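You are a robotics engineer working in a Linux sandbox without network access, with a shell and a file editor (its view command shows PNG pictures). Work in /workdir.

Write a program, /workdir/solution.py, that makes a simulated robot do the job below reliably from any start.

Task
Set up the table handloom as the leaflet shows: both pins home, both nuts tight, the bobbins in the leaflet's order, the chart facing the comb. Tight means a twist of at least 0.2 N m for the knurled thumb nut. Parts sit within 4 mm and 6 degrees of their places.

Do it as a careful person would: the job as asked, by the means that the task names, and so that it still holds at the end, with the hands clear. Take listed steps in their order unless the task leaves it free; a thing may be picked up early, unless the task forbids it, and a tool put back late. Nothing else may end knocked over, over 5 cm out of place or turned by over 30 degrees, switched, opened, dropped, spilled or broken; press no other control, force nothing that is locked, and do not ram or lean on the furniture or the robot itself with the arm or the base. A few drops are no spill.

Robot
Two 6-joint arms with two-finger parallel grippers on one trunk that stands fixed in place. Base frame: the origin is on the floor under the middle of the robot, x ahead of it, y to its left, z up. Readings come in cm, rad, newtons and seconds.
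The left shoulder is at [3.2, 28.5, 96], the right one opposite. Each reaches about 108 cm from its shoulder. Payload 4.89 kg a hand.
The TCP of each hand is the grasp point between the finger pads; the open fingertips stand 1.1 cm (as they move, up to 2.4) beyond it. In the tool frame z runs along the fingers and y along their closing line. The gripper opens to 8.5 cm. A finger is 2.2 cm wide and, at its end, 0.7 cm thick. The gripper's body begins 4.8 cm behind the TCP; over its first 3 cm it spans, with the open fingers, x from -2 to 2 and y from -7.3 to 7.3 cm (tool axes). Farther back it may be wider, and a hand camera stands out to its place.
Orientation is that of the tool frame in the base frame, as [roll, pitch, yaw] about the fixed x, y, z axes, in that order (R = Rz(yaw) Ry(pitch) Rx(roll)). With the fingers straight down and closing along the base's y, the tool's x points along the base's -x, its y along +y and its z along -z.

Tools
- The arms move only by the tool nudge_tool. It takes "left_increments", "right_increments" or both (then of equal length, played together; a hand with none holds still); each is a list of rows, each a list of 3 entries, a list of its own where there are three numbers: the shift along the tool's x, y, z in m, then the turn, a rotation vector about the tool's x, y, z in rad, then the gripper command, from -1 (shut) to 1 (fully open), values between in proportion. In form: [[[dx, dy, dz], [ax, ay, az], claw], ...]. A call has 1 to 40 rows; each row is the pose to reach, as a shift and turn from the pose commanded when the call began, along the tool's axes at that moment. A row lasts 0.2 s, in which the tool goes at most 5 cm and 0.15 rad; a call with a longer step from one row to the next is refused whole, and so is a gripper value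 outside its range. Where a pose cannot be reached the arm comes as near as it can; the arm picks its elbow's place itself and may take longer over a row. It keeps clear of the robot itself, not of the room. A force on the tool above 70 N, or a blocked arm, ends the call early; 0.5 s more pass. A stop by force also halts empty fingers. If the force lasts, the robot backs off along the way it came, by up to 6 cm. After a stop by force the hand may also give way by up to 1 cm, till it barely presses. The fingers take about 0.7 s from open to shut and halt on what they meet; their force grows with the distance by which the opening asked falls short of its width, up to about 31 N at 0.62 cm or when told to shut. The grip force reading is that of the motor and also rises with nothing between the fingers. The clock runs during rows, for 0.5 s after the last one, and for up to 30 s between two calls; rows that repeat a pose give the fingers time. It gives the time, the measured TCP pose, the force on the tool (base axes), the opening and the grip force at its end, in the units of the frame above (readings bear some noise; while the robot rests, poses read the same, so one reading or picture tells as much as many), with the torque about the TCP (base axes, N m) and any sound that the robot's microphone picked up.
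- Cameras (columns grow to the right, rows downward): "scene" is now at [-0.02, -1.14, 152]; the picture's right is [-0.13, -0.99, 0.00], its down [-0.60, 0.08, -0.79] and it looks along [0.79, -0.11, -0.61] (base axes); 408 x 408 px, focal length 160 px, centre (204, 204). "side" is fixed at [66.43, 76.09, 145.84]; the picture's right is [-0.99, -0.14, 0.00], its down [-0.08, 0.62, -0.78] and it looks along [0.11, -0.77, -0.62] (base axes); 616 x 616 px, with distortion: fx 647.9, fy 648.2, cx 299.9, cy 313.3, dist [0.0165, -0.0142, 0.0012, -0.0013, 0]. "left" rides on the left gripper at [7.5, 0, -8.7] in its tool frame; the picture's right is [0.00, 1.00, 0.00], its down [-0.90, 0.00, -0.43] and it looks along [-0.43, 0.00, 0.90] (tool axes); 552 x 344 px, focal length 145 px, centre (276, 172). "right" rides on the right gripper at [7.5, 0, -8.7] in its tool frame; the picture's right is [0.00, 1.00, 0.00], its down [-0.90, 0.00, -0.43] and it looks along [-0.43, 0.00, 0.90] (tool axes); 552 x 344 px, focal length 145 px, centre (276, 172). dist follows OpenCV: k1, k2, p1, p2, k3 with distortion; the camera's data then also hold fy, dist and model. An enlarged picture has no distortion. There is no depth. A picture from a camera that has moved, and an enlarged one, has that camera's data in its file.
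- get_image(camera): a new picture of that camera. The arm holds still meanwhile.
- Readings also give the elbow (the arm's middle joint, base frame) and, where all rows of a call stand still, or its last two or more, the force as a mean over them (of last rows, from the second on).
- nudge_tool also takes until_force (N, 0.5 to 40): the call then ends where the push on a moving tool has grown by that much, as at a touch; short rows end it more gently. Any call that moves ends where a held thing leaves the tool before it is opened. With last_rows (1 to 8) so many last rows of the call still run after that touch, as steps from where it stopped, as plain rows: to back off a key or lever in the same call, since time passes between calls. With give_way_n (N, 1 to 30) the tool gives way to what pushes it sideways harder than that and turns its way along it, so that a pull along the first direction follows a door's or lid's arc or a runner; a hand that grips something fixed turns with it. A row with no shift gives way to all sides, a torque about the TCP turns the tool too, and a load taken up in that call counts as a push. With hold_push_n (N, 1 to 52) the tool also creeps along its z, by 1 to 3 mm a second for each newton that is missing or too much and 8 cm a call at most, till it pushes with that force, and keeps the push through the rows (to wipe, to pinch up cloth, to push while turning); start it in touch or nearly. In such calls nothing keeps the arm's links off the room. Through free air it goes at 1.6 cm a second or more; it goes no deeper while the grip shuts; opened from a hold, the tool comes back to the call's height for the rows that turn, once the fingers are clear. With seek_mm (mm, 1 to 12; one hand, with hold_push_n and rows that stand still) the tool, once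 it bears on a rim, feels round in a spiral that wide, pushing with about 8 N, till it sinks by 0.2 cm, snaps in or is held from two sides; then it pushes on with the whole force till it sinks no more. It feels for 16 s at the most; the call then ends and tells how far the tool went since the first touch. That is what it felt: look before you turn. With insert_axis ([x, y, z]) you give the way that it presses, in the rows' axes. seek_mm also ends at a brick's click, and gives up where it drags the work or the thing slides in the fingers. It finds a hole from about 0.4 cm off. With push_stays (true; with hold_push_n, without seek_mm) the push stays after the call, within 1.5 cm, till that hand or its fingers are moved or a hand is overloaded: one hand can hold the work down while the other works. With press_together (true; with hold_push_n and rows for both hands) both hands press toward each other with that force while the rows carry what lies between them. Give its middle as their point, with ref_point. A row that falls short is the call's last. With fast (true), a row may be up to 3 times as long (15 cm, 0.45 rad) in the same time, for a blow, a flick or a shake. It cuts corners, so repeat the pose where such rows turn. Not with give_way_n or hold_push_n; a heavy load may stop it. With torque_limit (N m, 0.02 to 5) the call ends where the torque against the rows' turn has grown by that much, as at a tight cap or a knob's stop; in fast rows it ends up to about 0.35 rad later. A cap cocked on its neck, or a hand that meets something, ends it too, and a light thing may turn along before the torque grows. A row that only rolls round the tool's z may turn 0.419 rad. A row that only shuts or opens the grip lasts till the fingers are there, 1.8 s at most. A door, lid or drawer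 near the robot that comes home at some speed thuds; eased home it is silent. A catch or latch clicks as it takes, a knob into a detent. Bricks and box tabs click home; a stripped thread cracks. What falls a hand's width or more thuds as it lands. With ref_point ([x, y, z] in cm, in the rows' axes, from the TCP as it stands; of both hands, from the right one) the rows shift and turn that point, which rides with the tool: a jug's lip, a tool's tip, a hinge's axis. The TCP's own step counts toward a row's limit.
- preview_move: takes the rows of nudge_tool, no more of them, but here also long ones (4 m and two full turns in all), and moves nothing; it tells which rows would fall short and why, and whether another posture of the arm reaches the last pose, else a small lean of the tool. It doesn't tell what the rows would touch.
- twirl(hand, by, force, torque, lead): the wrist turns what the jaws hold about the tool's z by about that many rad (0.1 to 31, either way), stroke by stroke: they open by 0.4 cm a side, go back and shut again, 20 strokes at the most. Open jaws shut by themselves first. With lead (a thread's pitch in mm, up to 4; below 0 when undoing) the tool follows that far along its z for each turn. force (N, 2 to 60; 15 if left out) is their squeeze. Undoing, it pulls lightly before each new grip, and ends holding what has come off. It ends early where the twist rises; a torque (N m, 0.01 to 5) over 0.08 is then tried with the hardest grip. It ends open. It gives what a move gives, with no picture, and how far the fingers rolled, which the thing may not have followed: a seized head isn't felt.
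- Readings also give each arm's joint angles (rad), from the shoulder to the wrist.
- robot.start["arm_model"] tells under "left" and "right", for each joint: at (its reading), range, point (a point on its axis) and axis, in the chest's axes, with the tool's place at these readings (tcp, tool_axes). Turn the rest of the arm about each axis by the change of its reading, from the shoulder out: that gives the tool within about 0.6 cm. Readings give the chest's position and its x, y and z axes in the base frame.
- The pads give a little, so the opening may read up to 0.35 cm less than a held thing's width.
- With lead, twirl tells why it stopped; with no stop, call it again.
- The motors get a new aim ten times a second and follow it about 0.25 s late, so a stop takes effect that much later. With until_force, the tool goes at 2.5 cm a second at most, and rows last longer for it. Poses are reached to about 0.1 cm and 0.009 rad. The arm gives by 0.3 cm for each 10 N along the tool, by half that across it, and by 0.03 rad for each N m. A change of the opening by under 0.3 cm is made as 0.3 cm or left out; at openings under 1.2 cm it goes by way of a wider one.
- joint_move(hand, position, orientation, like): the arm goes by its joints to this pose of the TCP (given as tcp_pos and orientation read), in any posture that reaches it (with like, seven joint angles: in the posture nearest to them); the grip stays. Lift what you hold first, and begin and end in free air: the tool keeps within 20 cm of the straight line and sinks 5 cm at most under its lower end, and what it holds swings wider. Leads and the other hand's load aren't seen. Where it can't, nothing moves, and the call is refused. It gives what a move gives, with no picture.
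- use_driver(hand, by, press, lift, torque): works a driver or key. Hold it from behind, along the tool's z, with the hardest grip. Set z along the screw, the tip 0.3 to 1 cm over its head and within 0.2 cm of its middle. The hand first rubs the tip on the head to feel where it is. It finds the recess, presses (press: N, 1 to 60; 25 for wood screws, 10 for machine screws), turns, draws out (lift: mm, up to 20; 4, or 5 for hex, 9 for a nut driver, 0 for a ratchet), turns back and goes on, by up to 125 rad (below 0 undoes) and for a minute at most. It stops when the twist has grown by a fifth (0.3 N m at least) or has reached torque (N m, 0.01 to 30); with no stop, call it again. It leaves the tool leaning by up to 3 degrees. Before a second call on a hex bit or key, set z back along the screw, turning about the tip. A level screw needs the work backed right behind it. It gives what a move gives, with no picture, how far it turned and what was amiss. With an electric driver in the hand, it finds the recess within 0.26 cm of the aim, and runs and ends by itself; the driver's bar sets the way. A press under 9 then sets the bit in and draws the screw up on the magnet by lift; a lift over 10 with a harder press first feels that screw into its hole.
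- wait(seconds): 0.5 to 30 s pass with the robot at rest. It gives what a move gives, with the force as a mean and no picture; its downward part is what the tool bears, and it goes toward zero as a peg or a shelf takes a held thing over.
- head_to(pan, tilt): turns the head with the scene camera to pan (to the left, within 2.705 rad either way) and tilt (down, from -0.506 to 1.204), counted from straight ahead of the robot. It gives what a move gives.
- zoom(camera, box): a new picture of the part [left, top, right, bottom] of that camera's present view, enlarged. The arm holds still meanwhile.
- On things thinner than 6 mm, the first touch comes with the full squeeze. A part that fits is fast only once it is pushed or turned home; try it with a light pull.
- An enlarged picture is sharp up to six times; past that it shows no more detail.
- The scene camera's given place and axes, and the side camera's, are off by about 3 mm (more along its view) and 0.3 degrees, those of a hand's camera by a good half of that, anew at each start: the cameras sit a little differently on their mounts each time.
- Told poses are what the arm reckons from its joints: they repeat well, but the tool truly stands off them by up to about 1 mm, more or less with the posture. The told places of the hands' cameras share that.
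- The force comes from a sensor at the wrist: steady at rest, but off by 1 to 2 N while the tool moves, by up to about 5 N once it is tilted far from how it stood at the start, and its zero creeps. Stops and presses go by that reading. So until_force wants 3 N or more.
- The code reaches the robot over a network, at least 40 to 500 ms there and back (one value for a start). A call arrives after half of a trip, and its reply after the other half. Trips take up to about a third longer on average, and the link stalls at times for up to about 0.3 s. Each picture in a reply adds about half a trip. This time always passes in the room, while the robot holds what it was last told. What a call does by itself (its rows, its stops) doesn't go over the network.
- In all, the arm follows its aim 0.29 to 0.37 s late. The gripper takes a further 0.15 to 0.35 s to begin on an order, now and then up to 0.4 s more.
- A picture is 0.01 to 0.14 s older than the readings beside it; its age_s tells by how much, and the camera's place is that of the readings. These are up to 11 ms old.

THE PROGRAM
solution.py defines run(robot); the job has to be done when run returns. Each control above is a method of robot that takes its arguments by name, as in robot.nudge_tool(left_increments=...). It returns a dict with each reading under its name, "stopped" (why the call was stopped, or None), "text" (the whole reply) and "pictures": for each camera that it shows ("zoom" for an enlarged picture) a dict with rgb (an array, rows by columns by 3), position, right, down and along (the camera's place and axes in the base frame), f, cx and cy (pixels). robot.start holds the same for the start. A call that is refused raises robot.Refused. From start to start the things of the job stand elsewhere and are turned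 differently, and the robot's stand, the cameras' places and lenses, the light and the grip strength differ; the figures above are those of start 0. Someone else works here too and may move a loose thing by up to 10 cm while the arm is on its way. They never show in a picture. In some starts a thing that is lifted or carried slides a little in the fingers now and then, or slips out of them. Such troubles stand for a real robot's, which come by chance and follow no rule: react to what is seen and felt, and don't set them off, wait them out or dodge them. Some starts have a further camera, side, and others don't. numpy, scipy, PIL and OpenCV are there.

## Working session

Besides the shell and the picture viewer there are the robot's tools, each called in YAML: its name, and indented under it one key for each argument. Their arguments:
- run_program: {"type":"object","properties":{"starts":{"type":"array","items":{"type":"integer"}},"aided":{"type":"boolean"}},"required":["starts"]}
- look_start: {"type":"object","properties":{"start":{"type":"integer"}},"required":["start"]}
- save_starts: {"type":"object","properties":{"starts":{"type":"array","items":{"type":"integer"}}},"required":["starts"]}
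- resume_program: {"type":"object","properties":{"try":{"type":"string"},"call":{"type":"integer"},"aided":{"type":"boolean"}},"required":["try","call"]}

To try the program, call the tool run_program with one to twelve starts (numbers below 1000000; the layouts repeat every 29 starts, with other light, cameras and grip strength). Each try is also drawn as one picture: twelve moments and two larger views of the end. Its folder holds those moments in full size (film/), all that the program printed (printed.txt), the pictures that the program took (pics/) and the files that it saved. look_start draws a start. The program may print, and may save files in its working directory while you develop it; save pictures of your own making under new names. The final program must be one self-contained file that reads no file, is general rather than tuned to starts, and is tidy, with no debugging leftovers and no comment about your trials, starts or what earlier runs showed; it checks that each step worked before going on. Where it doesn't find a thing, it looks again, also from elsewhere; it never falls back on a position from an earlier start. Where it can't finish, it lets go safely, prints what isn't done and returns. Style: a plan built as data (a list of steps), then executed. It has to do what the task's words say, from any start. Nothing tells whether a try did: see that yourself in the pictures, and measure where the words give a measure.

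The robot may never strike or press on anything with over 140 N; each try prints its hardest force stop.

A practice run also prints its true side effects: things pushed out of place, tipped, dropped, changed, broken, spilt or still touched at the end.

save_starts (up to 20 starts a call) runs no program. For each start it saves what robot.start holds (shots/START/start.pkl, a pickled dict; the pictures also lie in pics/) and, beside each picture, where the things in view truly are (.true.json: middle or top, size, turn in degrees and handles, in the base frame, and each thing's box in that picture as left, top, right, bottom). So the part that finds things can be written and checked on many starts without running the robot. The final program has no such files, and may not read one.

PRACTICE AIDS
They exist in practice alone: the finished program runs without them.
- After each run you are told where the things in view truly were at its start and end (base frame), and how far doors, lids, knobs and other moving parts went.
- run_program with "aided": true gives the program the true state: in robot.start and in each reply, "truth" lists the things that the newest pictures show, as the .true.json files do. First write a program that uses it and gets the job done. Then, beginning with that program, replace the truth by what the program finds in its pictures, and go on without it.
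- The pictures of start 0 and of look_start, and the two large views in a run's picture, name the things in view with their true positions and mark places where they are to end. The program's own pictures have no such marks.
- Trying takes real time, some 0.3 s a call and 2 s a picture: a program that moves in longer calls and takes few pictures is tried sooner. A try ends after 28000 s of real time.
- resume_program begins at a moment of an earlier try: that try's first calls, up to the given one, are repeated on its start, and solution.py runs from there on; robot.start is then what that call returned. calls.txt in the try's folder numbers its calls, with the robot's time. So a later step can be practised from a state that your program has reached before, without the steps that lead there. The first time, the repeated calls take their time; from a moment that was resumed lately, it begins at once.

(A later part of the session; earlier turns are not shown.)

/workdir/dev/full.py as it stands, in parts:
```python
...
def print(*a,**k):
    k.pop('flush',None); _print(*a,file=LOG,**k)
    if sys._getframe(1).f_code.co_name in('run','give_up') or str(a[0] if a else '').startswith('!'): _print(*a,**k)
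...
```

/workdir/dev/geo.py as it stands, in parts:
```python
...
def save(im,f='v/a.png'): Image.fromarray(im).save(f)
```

View /workdir/v/a.png

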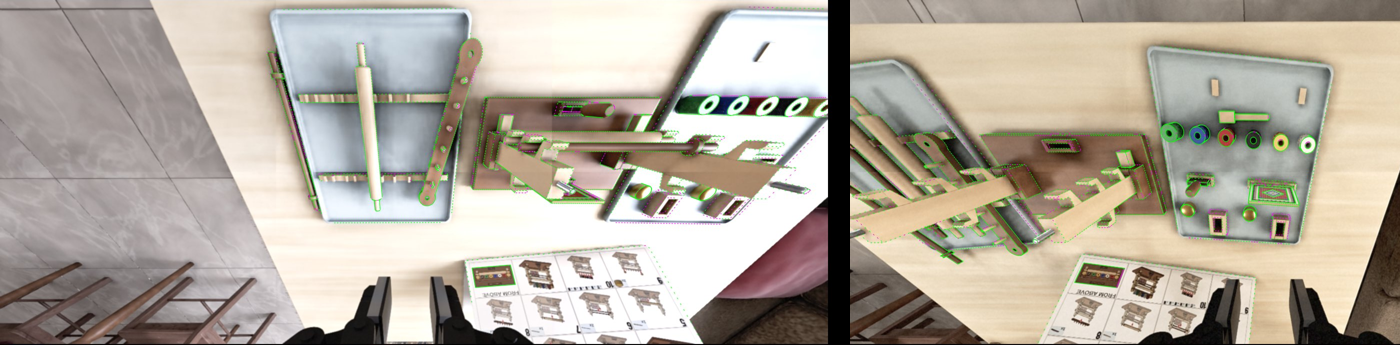

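```bash
cd /workdir; awk '/== put the head rail/{p=1} p' runs/019_start7/log.txt | grep -v "stock\|mounts" | cut -c1-190 | awk '/twirl/{n++; if(n>3 && n%6 && !/twist/) next} {print}' | head -110
```

```text
== put the head rail in place call 215 t381.5 cpu55
 > close_in t381.5 right
  fit45 head rail 0.30/2.4 d[ 0.3   0.21 -0.26][-3.5 -4.8  0.9]
put the head rail in place: the head rail is not where it was
== find the parts and read the leaflet call 218 t394.4 cpu57
== put the head rail in place call 238 t400.6 cpu59
 > close_in t411.4 right
  fit46 head rail 0.50/2.3 d[ 0.65 -0.19  0.89][-6.9  5.   3.4]
put the head rail in place: the head rail is not where it was
== find the parts and read the leaflet call 242 t416.0 cpu61
== put the head rail in place call 262 t422.5 cpu63
 > close_in t432.9 right
  fit47 head rail 0.70/2.5 d[ 0.09 -0.1  -0.71][-2.8 -7.1 -0.1]
  t441.5 right -> [ 76.08 -19.03  77.94][ 142.6   16.3 -152.6] err[ 0.07 -0.17  0.19] F[0.2, -1.4, 2.1] gap3.92 
 > lay_down t445.2 right
 > hand_over t445.2 right
 > close_in t460.8 left
  fit48 head rail 0.55/2.8 d[-0.04 -0.1   0.13][-0.6  0.8  0. ]
  t472.6 left -> [ 69.24   8.91 104.51][  3.1 -79.   57. ] err[ 0.02 -0.    0.04] F[3.2, 3.4, 4.1] gap4.0 
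 > line_up t482.4 left head rail
  fit49 base 0.60/6.4 d[-0.16  0.03 -0.09][ 0.   0.1 -0.1]; head rail 0.68/10.6 d[-0.11 -0.2  -0.25][-0.3  0.6 -0.6]; upright 0.72/6.9 d[-0.16  0.04 -0.05][ 0.   0.1 -0.4]; upright 0.73/5.8 
  t496.7 left -> [73.23 11.11 97.94][179.4  39.4  91.8] err[ 0.01 -0.03  0.17] F[1.1, 1.8, 6.1] gap2.63 
 > check_seated t501.4 left head rail head rail
  fit50 base 0.58/6.6 d[0.   0.01 0.01][ 0. -0. -0.]; head rail 0.65/8.3 d[-0.01  0.06 -0.03][-0.  -0.2 -0.1]; upright 0.73/6.7 d[0.   0.01 0.01][0.1 0.  0. ]; upright 0.71/6.2 d[-0.01  0.  
  offset_from_seat [-0.05 -0.   -0.  ] support 0.65 moved [ 0.  0. -0.] 180.0deg
  fit51 head rail 0.65/8.3 d[0.   0.05 0.  ][ 0.1 -0.3 -0.1]
== put the left nut in place call 292 t501.4 cpu78
 > close_in t501.4 left
  fit52 nut 0.67/2.8 d[-0.09  0.09  0.03][-0.   0.1 -0. ]
  t512.9 left -> [82.86 23.11 77.69][180.   0. 105.] err[ 0.02 -0.01 -0.01] F[0.8, -0.6, 0.8] gap4.0 
 > line_up t516.9 left left nut
  fit53 base 0.57/6.4 d[ 0.01 -0.01  0.03][-0.1 -0.   0.1]; nut 0.61/7.0 d[-0.09 -0.09  0.02][ 0.4 -0.   0. ]; upright 0.73/6.4 d[-0.01 -0.02  0.03][-0.1 -0.1  0.1]
  t524.3 left -> [73.13 14.24 99.99][-179.9    0.1   91.6] err[ 0.06 -0.05  0.69] F[0.3, -0.4, 1.5] gap2.63 stopped in row 9 (left hand): the force on the tool changed by as much as was aske
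  t530.7 twirl 0.99 [ 73.16  14.17 100.66][179.8   0.2  34.2] gap4.03 
 > check_seated t532.1 left left nut nut
  fit54 base 0.59/6.8 d[ 0.02  0.23 -0.04][ 0.2 -0.1  0.1]; nut 0.62/7.8 d[-0.06  0.16 -0.1 ][-0.  0.  0.]; upright 0.72/6.5 d[0.02 0.22 0.  ][ 0.4 -0.1 -0.6]
  offset_from_seat [-0.04  0.02  0.59] support 0.62 moved [-0. -0. -0.] 0.0deg
  fit55 nut 0.62/7.8 d[0.01 0.04 0.  ][-0.1  0.1  0. ]
== tighten the left nut call 309 t532.1 cpu81
  fit56 base 0.55/6.6 d[-0.04 -0.18  0.03][-0.2  0.  -0. ]; nut 0.63/7.7 d[-0.02 -0.1   0.  ][-0.1 -0.  -0. ]; upright 0.73/6.4 d[-0.04 -0.18 -0.02][-0.3  0.1  0.4]
  t542.5 left -> [ 73.04  14.18 100.62][-179.9   -0.    91.7] err[-0.05  0.05  0.02] F[0.2, -0.1, 1.2] gap3.75 
  t553.8 twirl 1.80 [ 73.1   14.14 100.57][-179.9   -0.1   45.8] gap4.09 
  t567.1 twirl 1.80 [ 73.03  14.16 100.56][-180.     0.    45.6] gap4.09 
  t606.7 twirl 1.80 [ 73.08  14.14 100.45][180.    0.   45.5] gap4.12 
  t685.3 twirl 1.80 [ 73.07  14.12 100.36][-179.9    0.2   45.3] gap4.09 
  t764.0 twirl 1.80 [ 73.07  14.15 100.16][-179.9    0.1   45.8] gap4.03 
  t822.5 twirl 0.68 [ 73.08  14.16 100.03][179.9   0.1 140.2] gap4.03 the twist at the wrist rose to the torque asked for
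  t836.5 twirl 0.02 [ 73.03  14.22 100.12][179.9  -0.  141.9] gap4.03 the twist at the wrist rose to the torque asked for
 > check_seated t839.5 left left nut nut
  fit57 base 0.58/6.6 d[-0.02  0.01 -0.05][-0.1  0.1 -0.1]; nut 0.39/7.7 d[-0.02  0.11 -0.14][-0.2  0.  -0.1]; upright 0.73/6.4 d[-0.03  0.01 -0.05][ 0.  -0.  -0.4]
  offset_from_seat [-0.04 -0.02  0.18] support 0.61 moved [-0.03 -0.07 -0.35] 0.0deg
  fit58 nut 0.60/7.7 d[-0.01  0.03 -0.  ][-0.  -0.1  0. ]
== put the right nut in place call 363 t839.5 cpu83
 > close_in t839.5 left
  fit59 nut 0.64/2.8 d[0.01 0.06 0.09][-0.1  0.   0. ]
  t853.0 left -> [82.95 35.46 77.71][ 180.    0. -180.] err[-0.01 -0.02 -0.05] F[0.6, -0.3, 1.0] gap4.03 
 > line_up t856.9 left right nut
  fit60 base 0.58/4.8 d[0.1  0.01 0.03][-0.  -0.1  0. ]; nut 0.71/7.2 d[-0.05  0.03 -0.08][ 0.4  0.1 -0. ]; upright 0.71/6.3 d[0.07 0.03 0.04][-0.1 -0.2  0. ]
  t869.1 left -> [ 73.66  -6.77 100.02][180.    0.3  91.6] err[-0.03  0.04  0.66] F[0.9, -0.3, 0.5] gap2.69 stopped in row 9 (left hand): the force on the tool changed by as much as was aske
  t875.5 twirl 0.99 [ 73.68  -6.74 100.65][179.8  -0.1  34.1] gap4.12 
 > check_seated t876.9 left right nut nut
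  fit61 base 0.57/5.8 d[-0.03  0.13  0.02][ 0.1 -0.  -0. ]; nut 0.69/8.1 d[ 0.02  0.03 -0.04][ 0. -0. -0.]; upright 0.74/6.4 d[-0.02  0.13 -0.01][ 0.1  0.1 -0.7]
  offset_from_seat [-0.   -0.01  0.63] support 0.69 moved [-0.  0.  0.] 0.1deg
  fit62 nut 0.69/8.1 d[-0.  0.  0.][ 0.  -0.1 -0. ]
== tighten the right nut call 381 t876.9 cpu86
  fit63 base 0.57/6.5 d[ 0.45 -0.28  0.13][-0.1 -0.2 -0. ]; nut 0.61/7.7 d[ 0.34 -0.26  0.17][-0.2 -0.2 -0. ]; upright 0.74/6.2 d[ 0.45 -0.3   0.18][-0.1 -0.2  0.1]
  t895.8 right -> [ 73.97  -6.92 100.78][-179.9   -0.1  -88.5] err[0.02 0.02 0.05] F[0.2, -0.6, -0.4] gap3.81 
  t972.6 twirl 1.80 [ 73.92  -6.86 100.64][-179.8   -0.2 -134.7] gap4.12 
  t1051.4 twirl 1.80 [ 73.94  -6.92 100.44][-179.9    0.1 -134.8] gap4.03 
  t1131.1 twirl 1.80 [ 73.97  -6.91 100.29][-180.    -0.2 -134.7] gap4.03 
  t1175.3 twirl 0.16 [ 74.01  -6.84 100.3 ][-180.    -0.2  -58.2] gap4.03 the twist at the wrist rose to the torque asked for
  t1190.5 twirl 0.02 [ 73.91  -6.91 100.27][179.9  -0.3 -45.6] gap4.03 the twist at the wrist rose to the torque asked for
 > check_seated t1193.0 right right nut nut
  fit64 base 0.59/6.4 d[ 0.01  0.04 -0.08][0.1 0.1 0.1]; nut 0.40/7.7 d[ 0.05 -0.11 -0.12][0.4 0.3 0. ]; upright 0.71/6.2 d[ 0.    0.05 -0.1 ][-0.1  0.1  0.3]
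  offset_from_seat [ 0.   -0.08  0.03] support 0.59 moved [-0.05  0.18 -0.56] 0.3deg
  fit65 nut 0.58/7.6 d[-0.06 -0.01  0.  ][-0.1 -0.3 -0. ]
== put the bobbin 6 in place call 436 t1193.0 cpu88
 > close_in t1200.9 left
  fit66 bobbin 0.69/2.5 d[-0.06  0.08 -0.02][-0.  -0.1 -0. ]
  t1209.8 left -> [68.94 35.96 78.37][-180.   15.  130.] err[ 0.03 -0.04  0.02] F[1.4, 0.3, 1.0] gap3.81 
 > line_up t1213.6 left bobbin 6
  fit67 base 0.62/4.8 d[-0.39  0.1  -0.08][-0.   0.2 -0. ]; bobbin 0.73/6.8 d[-0.09 -0.04 -0.01][0.  0.1 0. ]; head rail 0.70/7.4 d[-0.37  0.08 -0.07][-0.1  0.1  0.1]
  t1223.8 left -> [ 73.74  -3.44 100.66][-179.9   15.1   91.5] err[ 0.06 -0.01  0.12] F[1.4, 0.2, 3.9] gap2.41 
 > check_seated t1227.9 left bobbin 6 bobbin
  fit68 base 0.61/6.1 d[-0.06  0.02 -0.01][ 0.   0.1 -0. ]; bobbin 0.70/7.7 d[-0.07 -0.03  0.01][ 0.  -0.1 -6.7]; head rail 0.67/6.8 d[-0.02  0.02 -0.01][-0.1  0.1 -0. ]
  offset_from_seat [0.06 0.   0.01] support 0.69 moved [ 0.   -0.01 -0.  ] 1.7deg
  fit69 bobbin 0.67/7.8 d[ 0.01 -0.05  0.01][ 0.1 -0.2 -0. ]
== put the bobbin 5 in place call 454 t1227.9 cpu91
 > close_in t1227.9 left
  fit70 bobbin 0.75/2.6 d[0.07 0.09 0.  ][-0.1  0.1 -0. ]
  t1243.0 left -> [69.36 22.51 78.45][ 180.     0.  -135.2] err[-0.04  0.03  0.01] F[1.2, 0.0, 1.0] gap3.89 
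 > line_up t1246.9 left bobbin 5
  fit71 base 0.60/6.4 d[ 0.25  0.06 -0.03][-0.1 -0.2  0.1]; bobbin 0.78/6.8 d[0.01 0.07 0.04][ 0.3 -0.2 -0. ]; head rail 0.71/6.9 d[ 0.18  0.09 -0.02][-0.1 -0.2  0. ]
  t1257.8 left -> [ 73.72  -0.76 100.63][ 179.9   -0.7 -103.4] err[0.   0.01 0.14] F[0.9, -0.1, 3.3] gap2.41 
 > check_seated t1261.8 left bobbin 5 bobbin
  fit72 base 0.59/6.8 d[ 0.04 -0.03  0.03][ 0.  -0.1  0. ]; bobbin 0.75/7.8 d[ 0.02 -0.07  0.03][ 0.1 -0.1  0. ]; head rail 0.70/7.0 d[ 0.02 -0.04  0.04][-0.   0.1  0. ]
  offset_from_seat [0.01 0.   0.  ] support 0.75 moved [0. 0. 0.] 0.1deg
  fit73 bobbin 0.76/7.8 d[ 0.01 -0.    0.  ][ 0.3 -0.3 -0. ]
== put the bobbin 4 in place call 471 t1261.8 cpu95
 > close_in t1261.8 left
  fit74 bobbin 0.67/2.6 d[-0.04  0.05 -0.  ][-0.1 -0.1  0. ]
  t1276.2 left -> [69.21 40.05 78.44][-180.    0.  135.] err[ 0.    0.08 -0.01] F[1.3, -0.4, 0.8] gap3.75 
 > line_up t1279.9 left bobbin 4
  fit75 base 0.63/6.2 d[-0.04  0.03 -0.02][ 0.   0.1 -0.1]; bobbin 0.77/6.8 d[ 0.05  0.15 -0.02][ 0.4 -0.1 -0. ]; head rail 0.68/6.8 d[-0.02  0.02 -0.02][0.1 0.1 0. ]
  t1291.7 left -> [ 73.59   2.09 100.68][ 179.9   -0.6 -103.5] err[-0.04  0.01  0.14] F[1.1, -0.6, 2.7] gap2.41 
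 > check_seated t1296.0 left bobbin 4 bobbin
  fit76 base 0.60/6.6 d[ 0.03 -0.01  0.03][-0.  -0.1  0.1]; bobbin 0.79/7.7 d[ 0.03 -0.03  0.02][ 0.2 -0.2  0.1]; head rail 0.70/6.9 d[0.01 0.   0.03][-0.1 -0.   0.1]
  offset_from_seat [ 0.03 -0.02  0.  ] support 0.79 moved [0. 0. 0.] 0.2deg
  fit77 bobbin 0.79/7.7 d[-0.01 -0.02  0.  ][ 0.3 -0.3  0. ]
== put the bobbin 3 in place call 488 t1296.0 cpu98
```

```bash
cd /workdir; for s in 0 7 20 3; do d=runs/019_start$s; stat -c '%y %n' $d/state_0.pkl $d/log.txt $d/film.png | cut -c12-19,36-; done; du -sh runs; df -h /workdir | tail -1; free -m; grep -n -A8 "slipped" runs/019_start3/log.txt | cut -c1-200; grep -n -B6 "slipped" runs/019_start3/log.txt | cut -c1-300
```

```text
01:35:46 runs/019_start0/state_0.pkl
01:41:09 runs/019_start0/log.txt
00:00:00 runs/019_start0/film.png
01:35:47 runs/019_start7/state_0.pkl
02:11:36 runs/019_start7/log.txt
00:00:00 runs/019_start7/film.png
01:35:46 runs/019_start20/state_0.pkl
01:44:58 runs/019_start20/log.txt
00:00:00 runs/019_start20/film.png
01:35:45 runs/019_start3/state_0.pkl
02:11:52 runs/019_start3/log.txt
00:00:00 runs/019_start3/film.png
873M	runs
/dev/vda        252G  2.4G   79G   3% /
               total        used        free      shared  buff/cache   available
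Mem:            3984         275        3790          13          85        3709
Swap:              0           0           0
78:put the lower beam in place: the beam slipped out of the fingers
79-== find the parts and read the leaflet call 136 t264.9 cpu43
80-! lost beam 0.78/1.7 at [ 75.22 -33.11  80.02]
81-  mounts [ 0.05 -0.   -0.44][ 0. -0.  0.] [-0.25  0.03  0.16][0.1 0.1 0.2]
82-  stock base0.64/6.9 tray0.51/6.5 rack0.53/6.1 leaf0.77/5.7 upri0.72/7.5 upri0.73/6.4 char0.72/5.7 comb0.61/6.5 bobb0.76/7.2 bobb0.73/7.2 bobb0.73/7.4 bobb0.72/7.1 bobb0.75/5.2 bobb0.74/6.4 pin0.71
83-== put the lower beam in place call 152 t271.1 cpu46
84- > close_in t284.1 right
85-  fit28 beam 0.78/1.7 d[-0.32 -0.03  0.4 ][-0.2  0.2 -0. ]
86-  t293.9 right -> [ 78.39 -32.98  78.14][ 180.    -0.3 -177.2] err[-0.02 -0.    0.02] F[-0.1, 0.6, 0.1] gap3.59 
72-  offset_from_seat [-0.06  0.01 -0.01] support 0.79 moved [-0. -0.  0.] 0.0deg
73-  fit26 chart 0.78/5.2 d[ 0.05  0.04 -0.01][-0.1 -0.4  0.1]
74-== put the lower beam in place call 128 t240.5 cpu40
75- > close_in t250.3 right
76-  fit27 beam 0.78/1.7 d[-0.28  0.02  0.39][ 4.1  0.4 -0. ]
77-  t260.7 right -> [ 78.44 -32.9   78.13][-179.9   -0.2 -176.7] err[-0.01 -0.03  0.03] F[0.4, 0.6, 0.2] gap3.65 
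78:put the lower beam in place: the beam slipped out of the fingers
```

```bash
cd /workdir; for s in 3 7 20; do echo == $s; grep -A1 "> close_in" runs/019_start$s/log.txt | grep "fit" | cut -c1-100 | awk '{$1=""; print}' | grep -v "bobbin\|upright\|pin\|nut"; grep -A1 "> line_up" runs/019_start$s/log.txt | grep -o "\(beam\|rod\|rail\) [^;]*;" | head -5; done
```

```text
== 3
 comb 0.72/2.5 d[0. 0.02 0.02][ 0. -0.1 -1.9]
 chart 0.72/1.1 d[-0.19 0.02 0. ][-0.1 0.1 -0.3]
 beam 0.78/1.7 d[-0.28 0.02 0.39][ 4.1 0.4 -0. ]
 beam 0.78/1.7 d[-0.32 -0.03 0.4 ][-0.2 0.2 -0. ]
 rod 0.74/2.5 d[-0.08 -0.03 -0.12][-0.1 -0.2 -0. ]
 rod 0.71/2.5 d[-0.12 0.09 -0.08][-11.6 -3.8 0. ]
 beam 0.71/1.8 d[0.01 0. 0.17][-0.1 1. -0. ]
 head rail 0.63/2.7 d[-0.02 -0.04 0.03][ 0.6 0.3 -0. ]
beam 0.68/5.6 d[ 0.23  0.3  -0.39][ 0.4 -0.1  0.1];
rod 0.75/7.4 d[0.05 0.07 0.02][-0.3  0.1 -0.1];
rod 0.73/7.5 d[0.02 0.12 0.12][-0.9  0.2 -0.3];
beam 0.74/4.2 d[ 0.15 -0.15 -0.5 ][ 1.3 -0.3  0.3];
rail 0.75/6.5 d[ 0.02 -0.12 -0.48][ 1.  -0.1 -0.1];
== 7
 comb 0.69/2.5 d[-0.03 0.05 0.04][ 0.1 -0. -0.1]
 chart 0.73/1.1 d[-0.15 0.05 0.01][-0.1 0.3 0.1]
 beam 0.72/1.7 d[-0.1 0.02 0.29][-0. 0.4 0.1]
 rod 0.74/2.5 d[-0.01 0.05 -0.03][ 6.2 -0. 0.1]
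 rod 0.70/2.4 d[ 0.09 -0.04 -0.02][ 0.2 -0.1 0. ]
 beam 0.73/1.8 d[0.08 0.02 0.12][0. 0.5 0. ]
 head rail 0.30/2.4 d[ 0.3 0.21 -0.26][-3.5 -4.8 0.9]
 head rail 0.50/2.3 d[ 0.65 -0.19 0.89][-6.9 5. 3.4]
 head rail 0.70/2.5 d[ 0.09 -0.1 -0.71][-2.8 -7.1 -0.1]
 head rail 0.55/2.8 d[-0.04 -0.1 0.13][-0.6 0.8 0. ]
beam 0.71/5.3 d[ 0.13  0.07 -0.25][-0.8  0.  -0.4];
rod 0.71/7.5 d[0.07 0.15 0.01][ 0.2 -0.   0.1];
rod 0.76/7.5 d[ 0.07  0.11 -0.02][-0. -0.  0.];
beam 0.71/6.0 d[ 0.09  0.26 -0.12][-0.5  0.  -0.1];
rail 0.68/10.6 d[-0.11 -0.2  -0.25][-0.3  0.6 -0.6];
== 20
 comb 0.78/2.5 d[-0.05 0.01 -0. ][ 0.2 -0.2 -1. ]
 chart 0.73/1.2 d[-0.17 -0.01 -0.01][-0. 0.4 -0.2]
 beam 0.76/1.7 d[-0.2 0.05 0.26][-0. 0.3 0. ]
 rod 0.79/2.5 d[-0.08 0.07 0.02][ 2.1 -0.3 0.1]
beam 0.76/3.5 d[ 0.1   0.28 -0.15][0.1 0.  0.1];
rod 0.74/4.9 d[0.14 0.08 0.03][-0.3 -0.  -0. ];
```

```bash
cd /workdir; python3 - <<'E'
from PIL import Image
ims=[Image.open(f'runs/019_start7/fit{k:03d}.jpg') for k in (45,46,47)]+[Image.open('runs/019_start3/fit027.jpg')]
o=Image.new('RGB',(1110,690))
for i,im in enumerate(ims): print(im.size); o.paste(im,((i%2)*555,(i//2)*345))
o.save('v/a.png')
E
```

```text
(555, 344)
(555, 344)
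(555, 344)
(555, 344)
```

View /workdir/v/a.png

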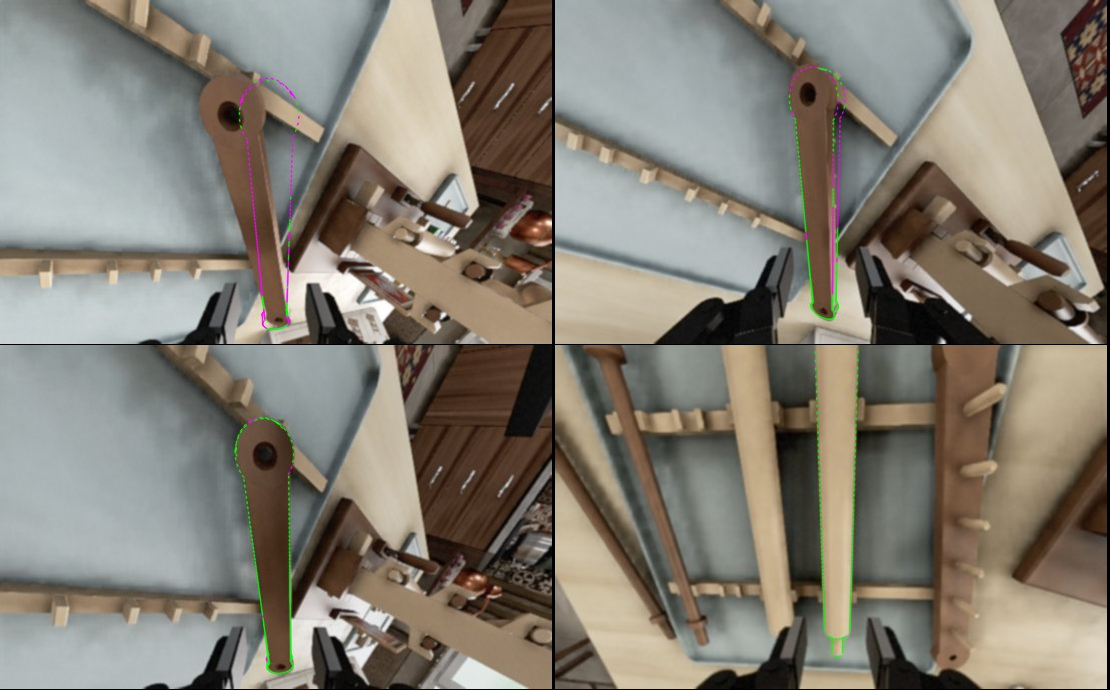

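```bash
cd /workdir; python3 - <<'E'
from PIL import Image
ims=[Image.open(f'runs/019_start7/fit{k:03d}.jpg') for k in (52,57,66,77)]
o=Image.new('RGB',(1110,690))
for i,im in enumerate(ims): print(im.size); o.paste(im.crop((0,0,552,344)),((i%2)*555,(i//2)*345))
o.resize((900,560)).save('v/a.png')
E
tail -8 runs/019_start7/log.txt | cut -c1-900
```

```text
(555, 344)
(1521, 408)
(555, 344)
(1521, 408)
 > check_seated t1395.2 left bobbin 1 bobbin
  fit89 base 0.60/6.7 d[ 0.03 -0.02  0.02][ 0. -0. -0.]; bobbin 0.70/7.7 d[-0.06 -0.03  0.03][ 0.  -0.1  0. ]; head rail 0.75/5.5 d[ 0.01 -0.04  0.02][0.1 0.2 0. ]
  offset_from_seat [-0.06 -0.02 -0.  ] support 0.71 moved [0.01 0.   0.  ] 15.3deg
  fit90 bobbin 0.70/7.7 d[-0.02  0.05 -0.01][-0.1 -0.1  0. ]
== inspect the loom call 543 t1395.2 cpu108
  fit91 base 0.63/7.4 d[ 0.31 -0.01  0.03][-0.1 -0.2 -0. ]; upright 0.71/7.0 d[0.32 0.01 0.01][-0.1 -0.2  0.2]; upright 0.75/6.8 d[ 0.32 -0.01  0.04][-0.1 -0.1 -0. ]; pin 0.80/6.2 d[ 0.33  0.06 -0.01][ 0.  -0.3 -0.2]; pin 0.72/6.1 d[0.26 0.04 0.01][-0.1 -0.4  0.2]; comb 0.64/6.9 d[ 0.31 -0.01  0.03][-0.1 -0.2  0.2]; chart 0.63/6.0 d[0.33 0.   0.03][-0.1 -0.2 -0.2]; beam 0.64/5.5 d[0.25 0.02 0.03][-0.  -0.2  0.3]; rod 0.69/6.7 d[0.29 0.04 0.03][ 0.2 -0.2  0.4]; rod 0.76/5.7 d[0.3  0.03 0.03][ 0.1 -0.2  0.2]; beam 0.66/5.2 d[0.28 0.   0.07][-0.2 -0.2  0.1]; head rail 0.75/6.7 d[0.28 0.03 0.05][-0.1 -0.1 -0. ]; nut 0.62/7.4 d[ 0.2   0.   -0.05][-0.2 -0.7 -0. ]; nut 0.67/7.2 d[0.26 0.01 0.06][ 0.  -0.2 -0. ]; bobbin 0.73/7.0 d[0.26 0.04 0.07][-0.1 -0.1 -0. ]; bobbin 0.77/7.1 d[0.26 0.03 0.06][-0.3 -0.1 -0. ]; bobbin 0.77/7.0 d[0.27 0.03 0.05][-0.3 -0.2 -0. ]; bobbin 0.78/7.0 d[0.27 0.03 0.04
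the loom is set up
end call 547 t1401.2 cpu109
```

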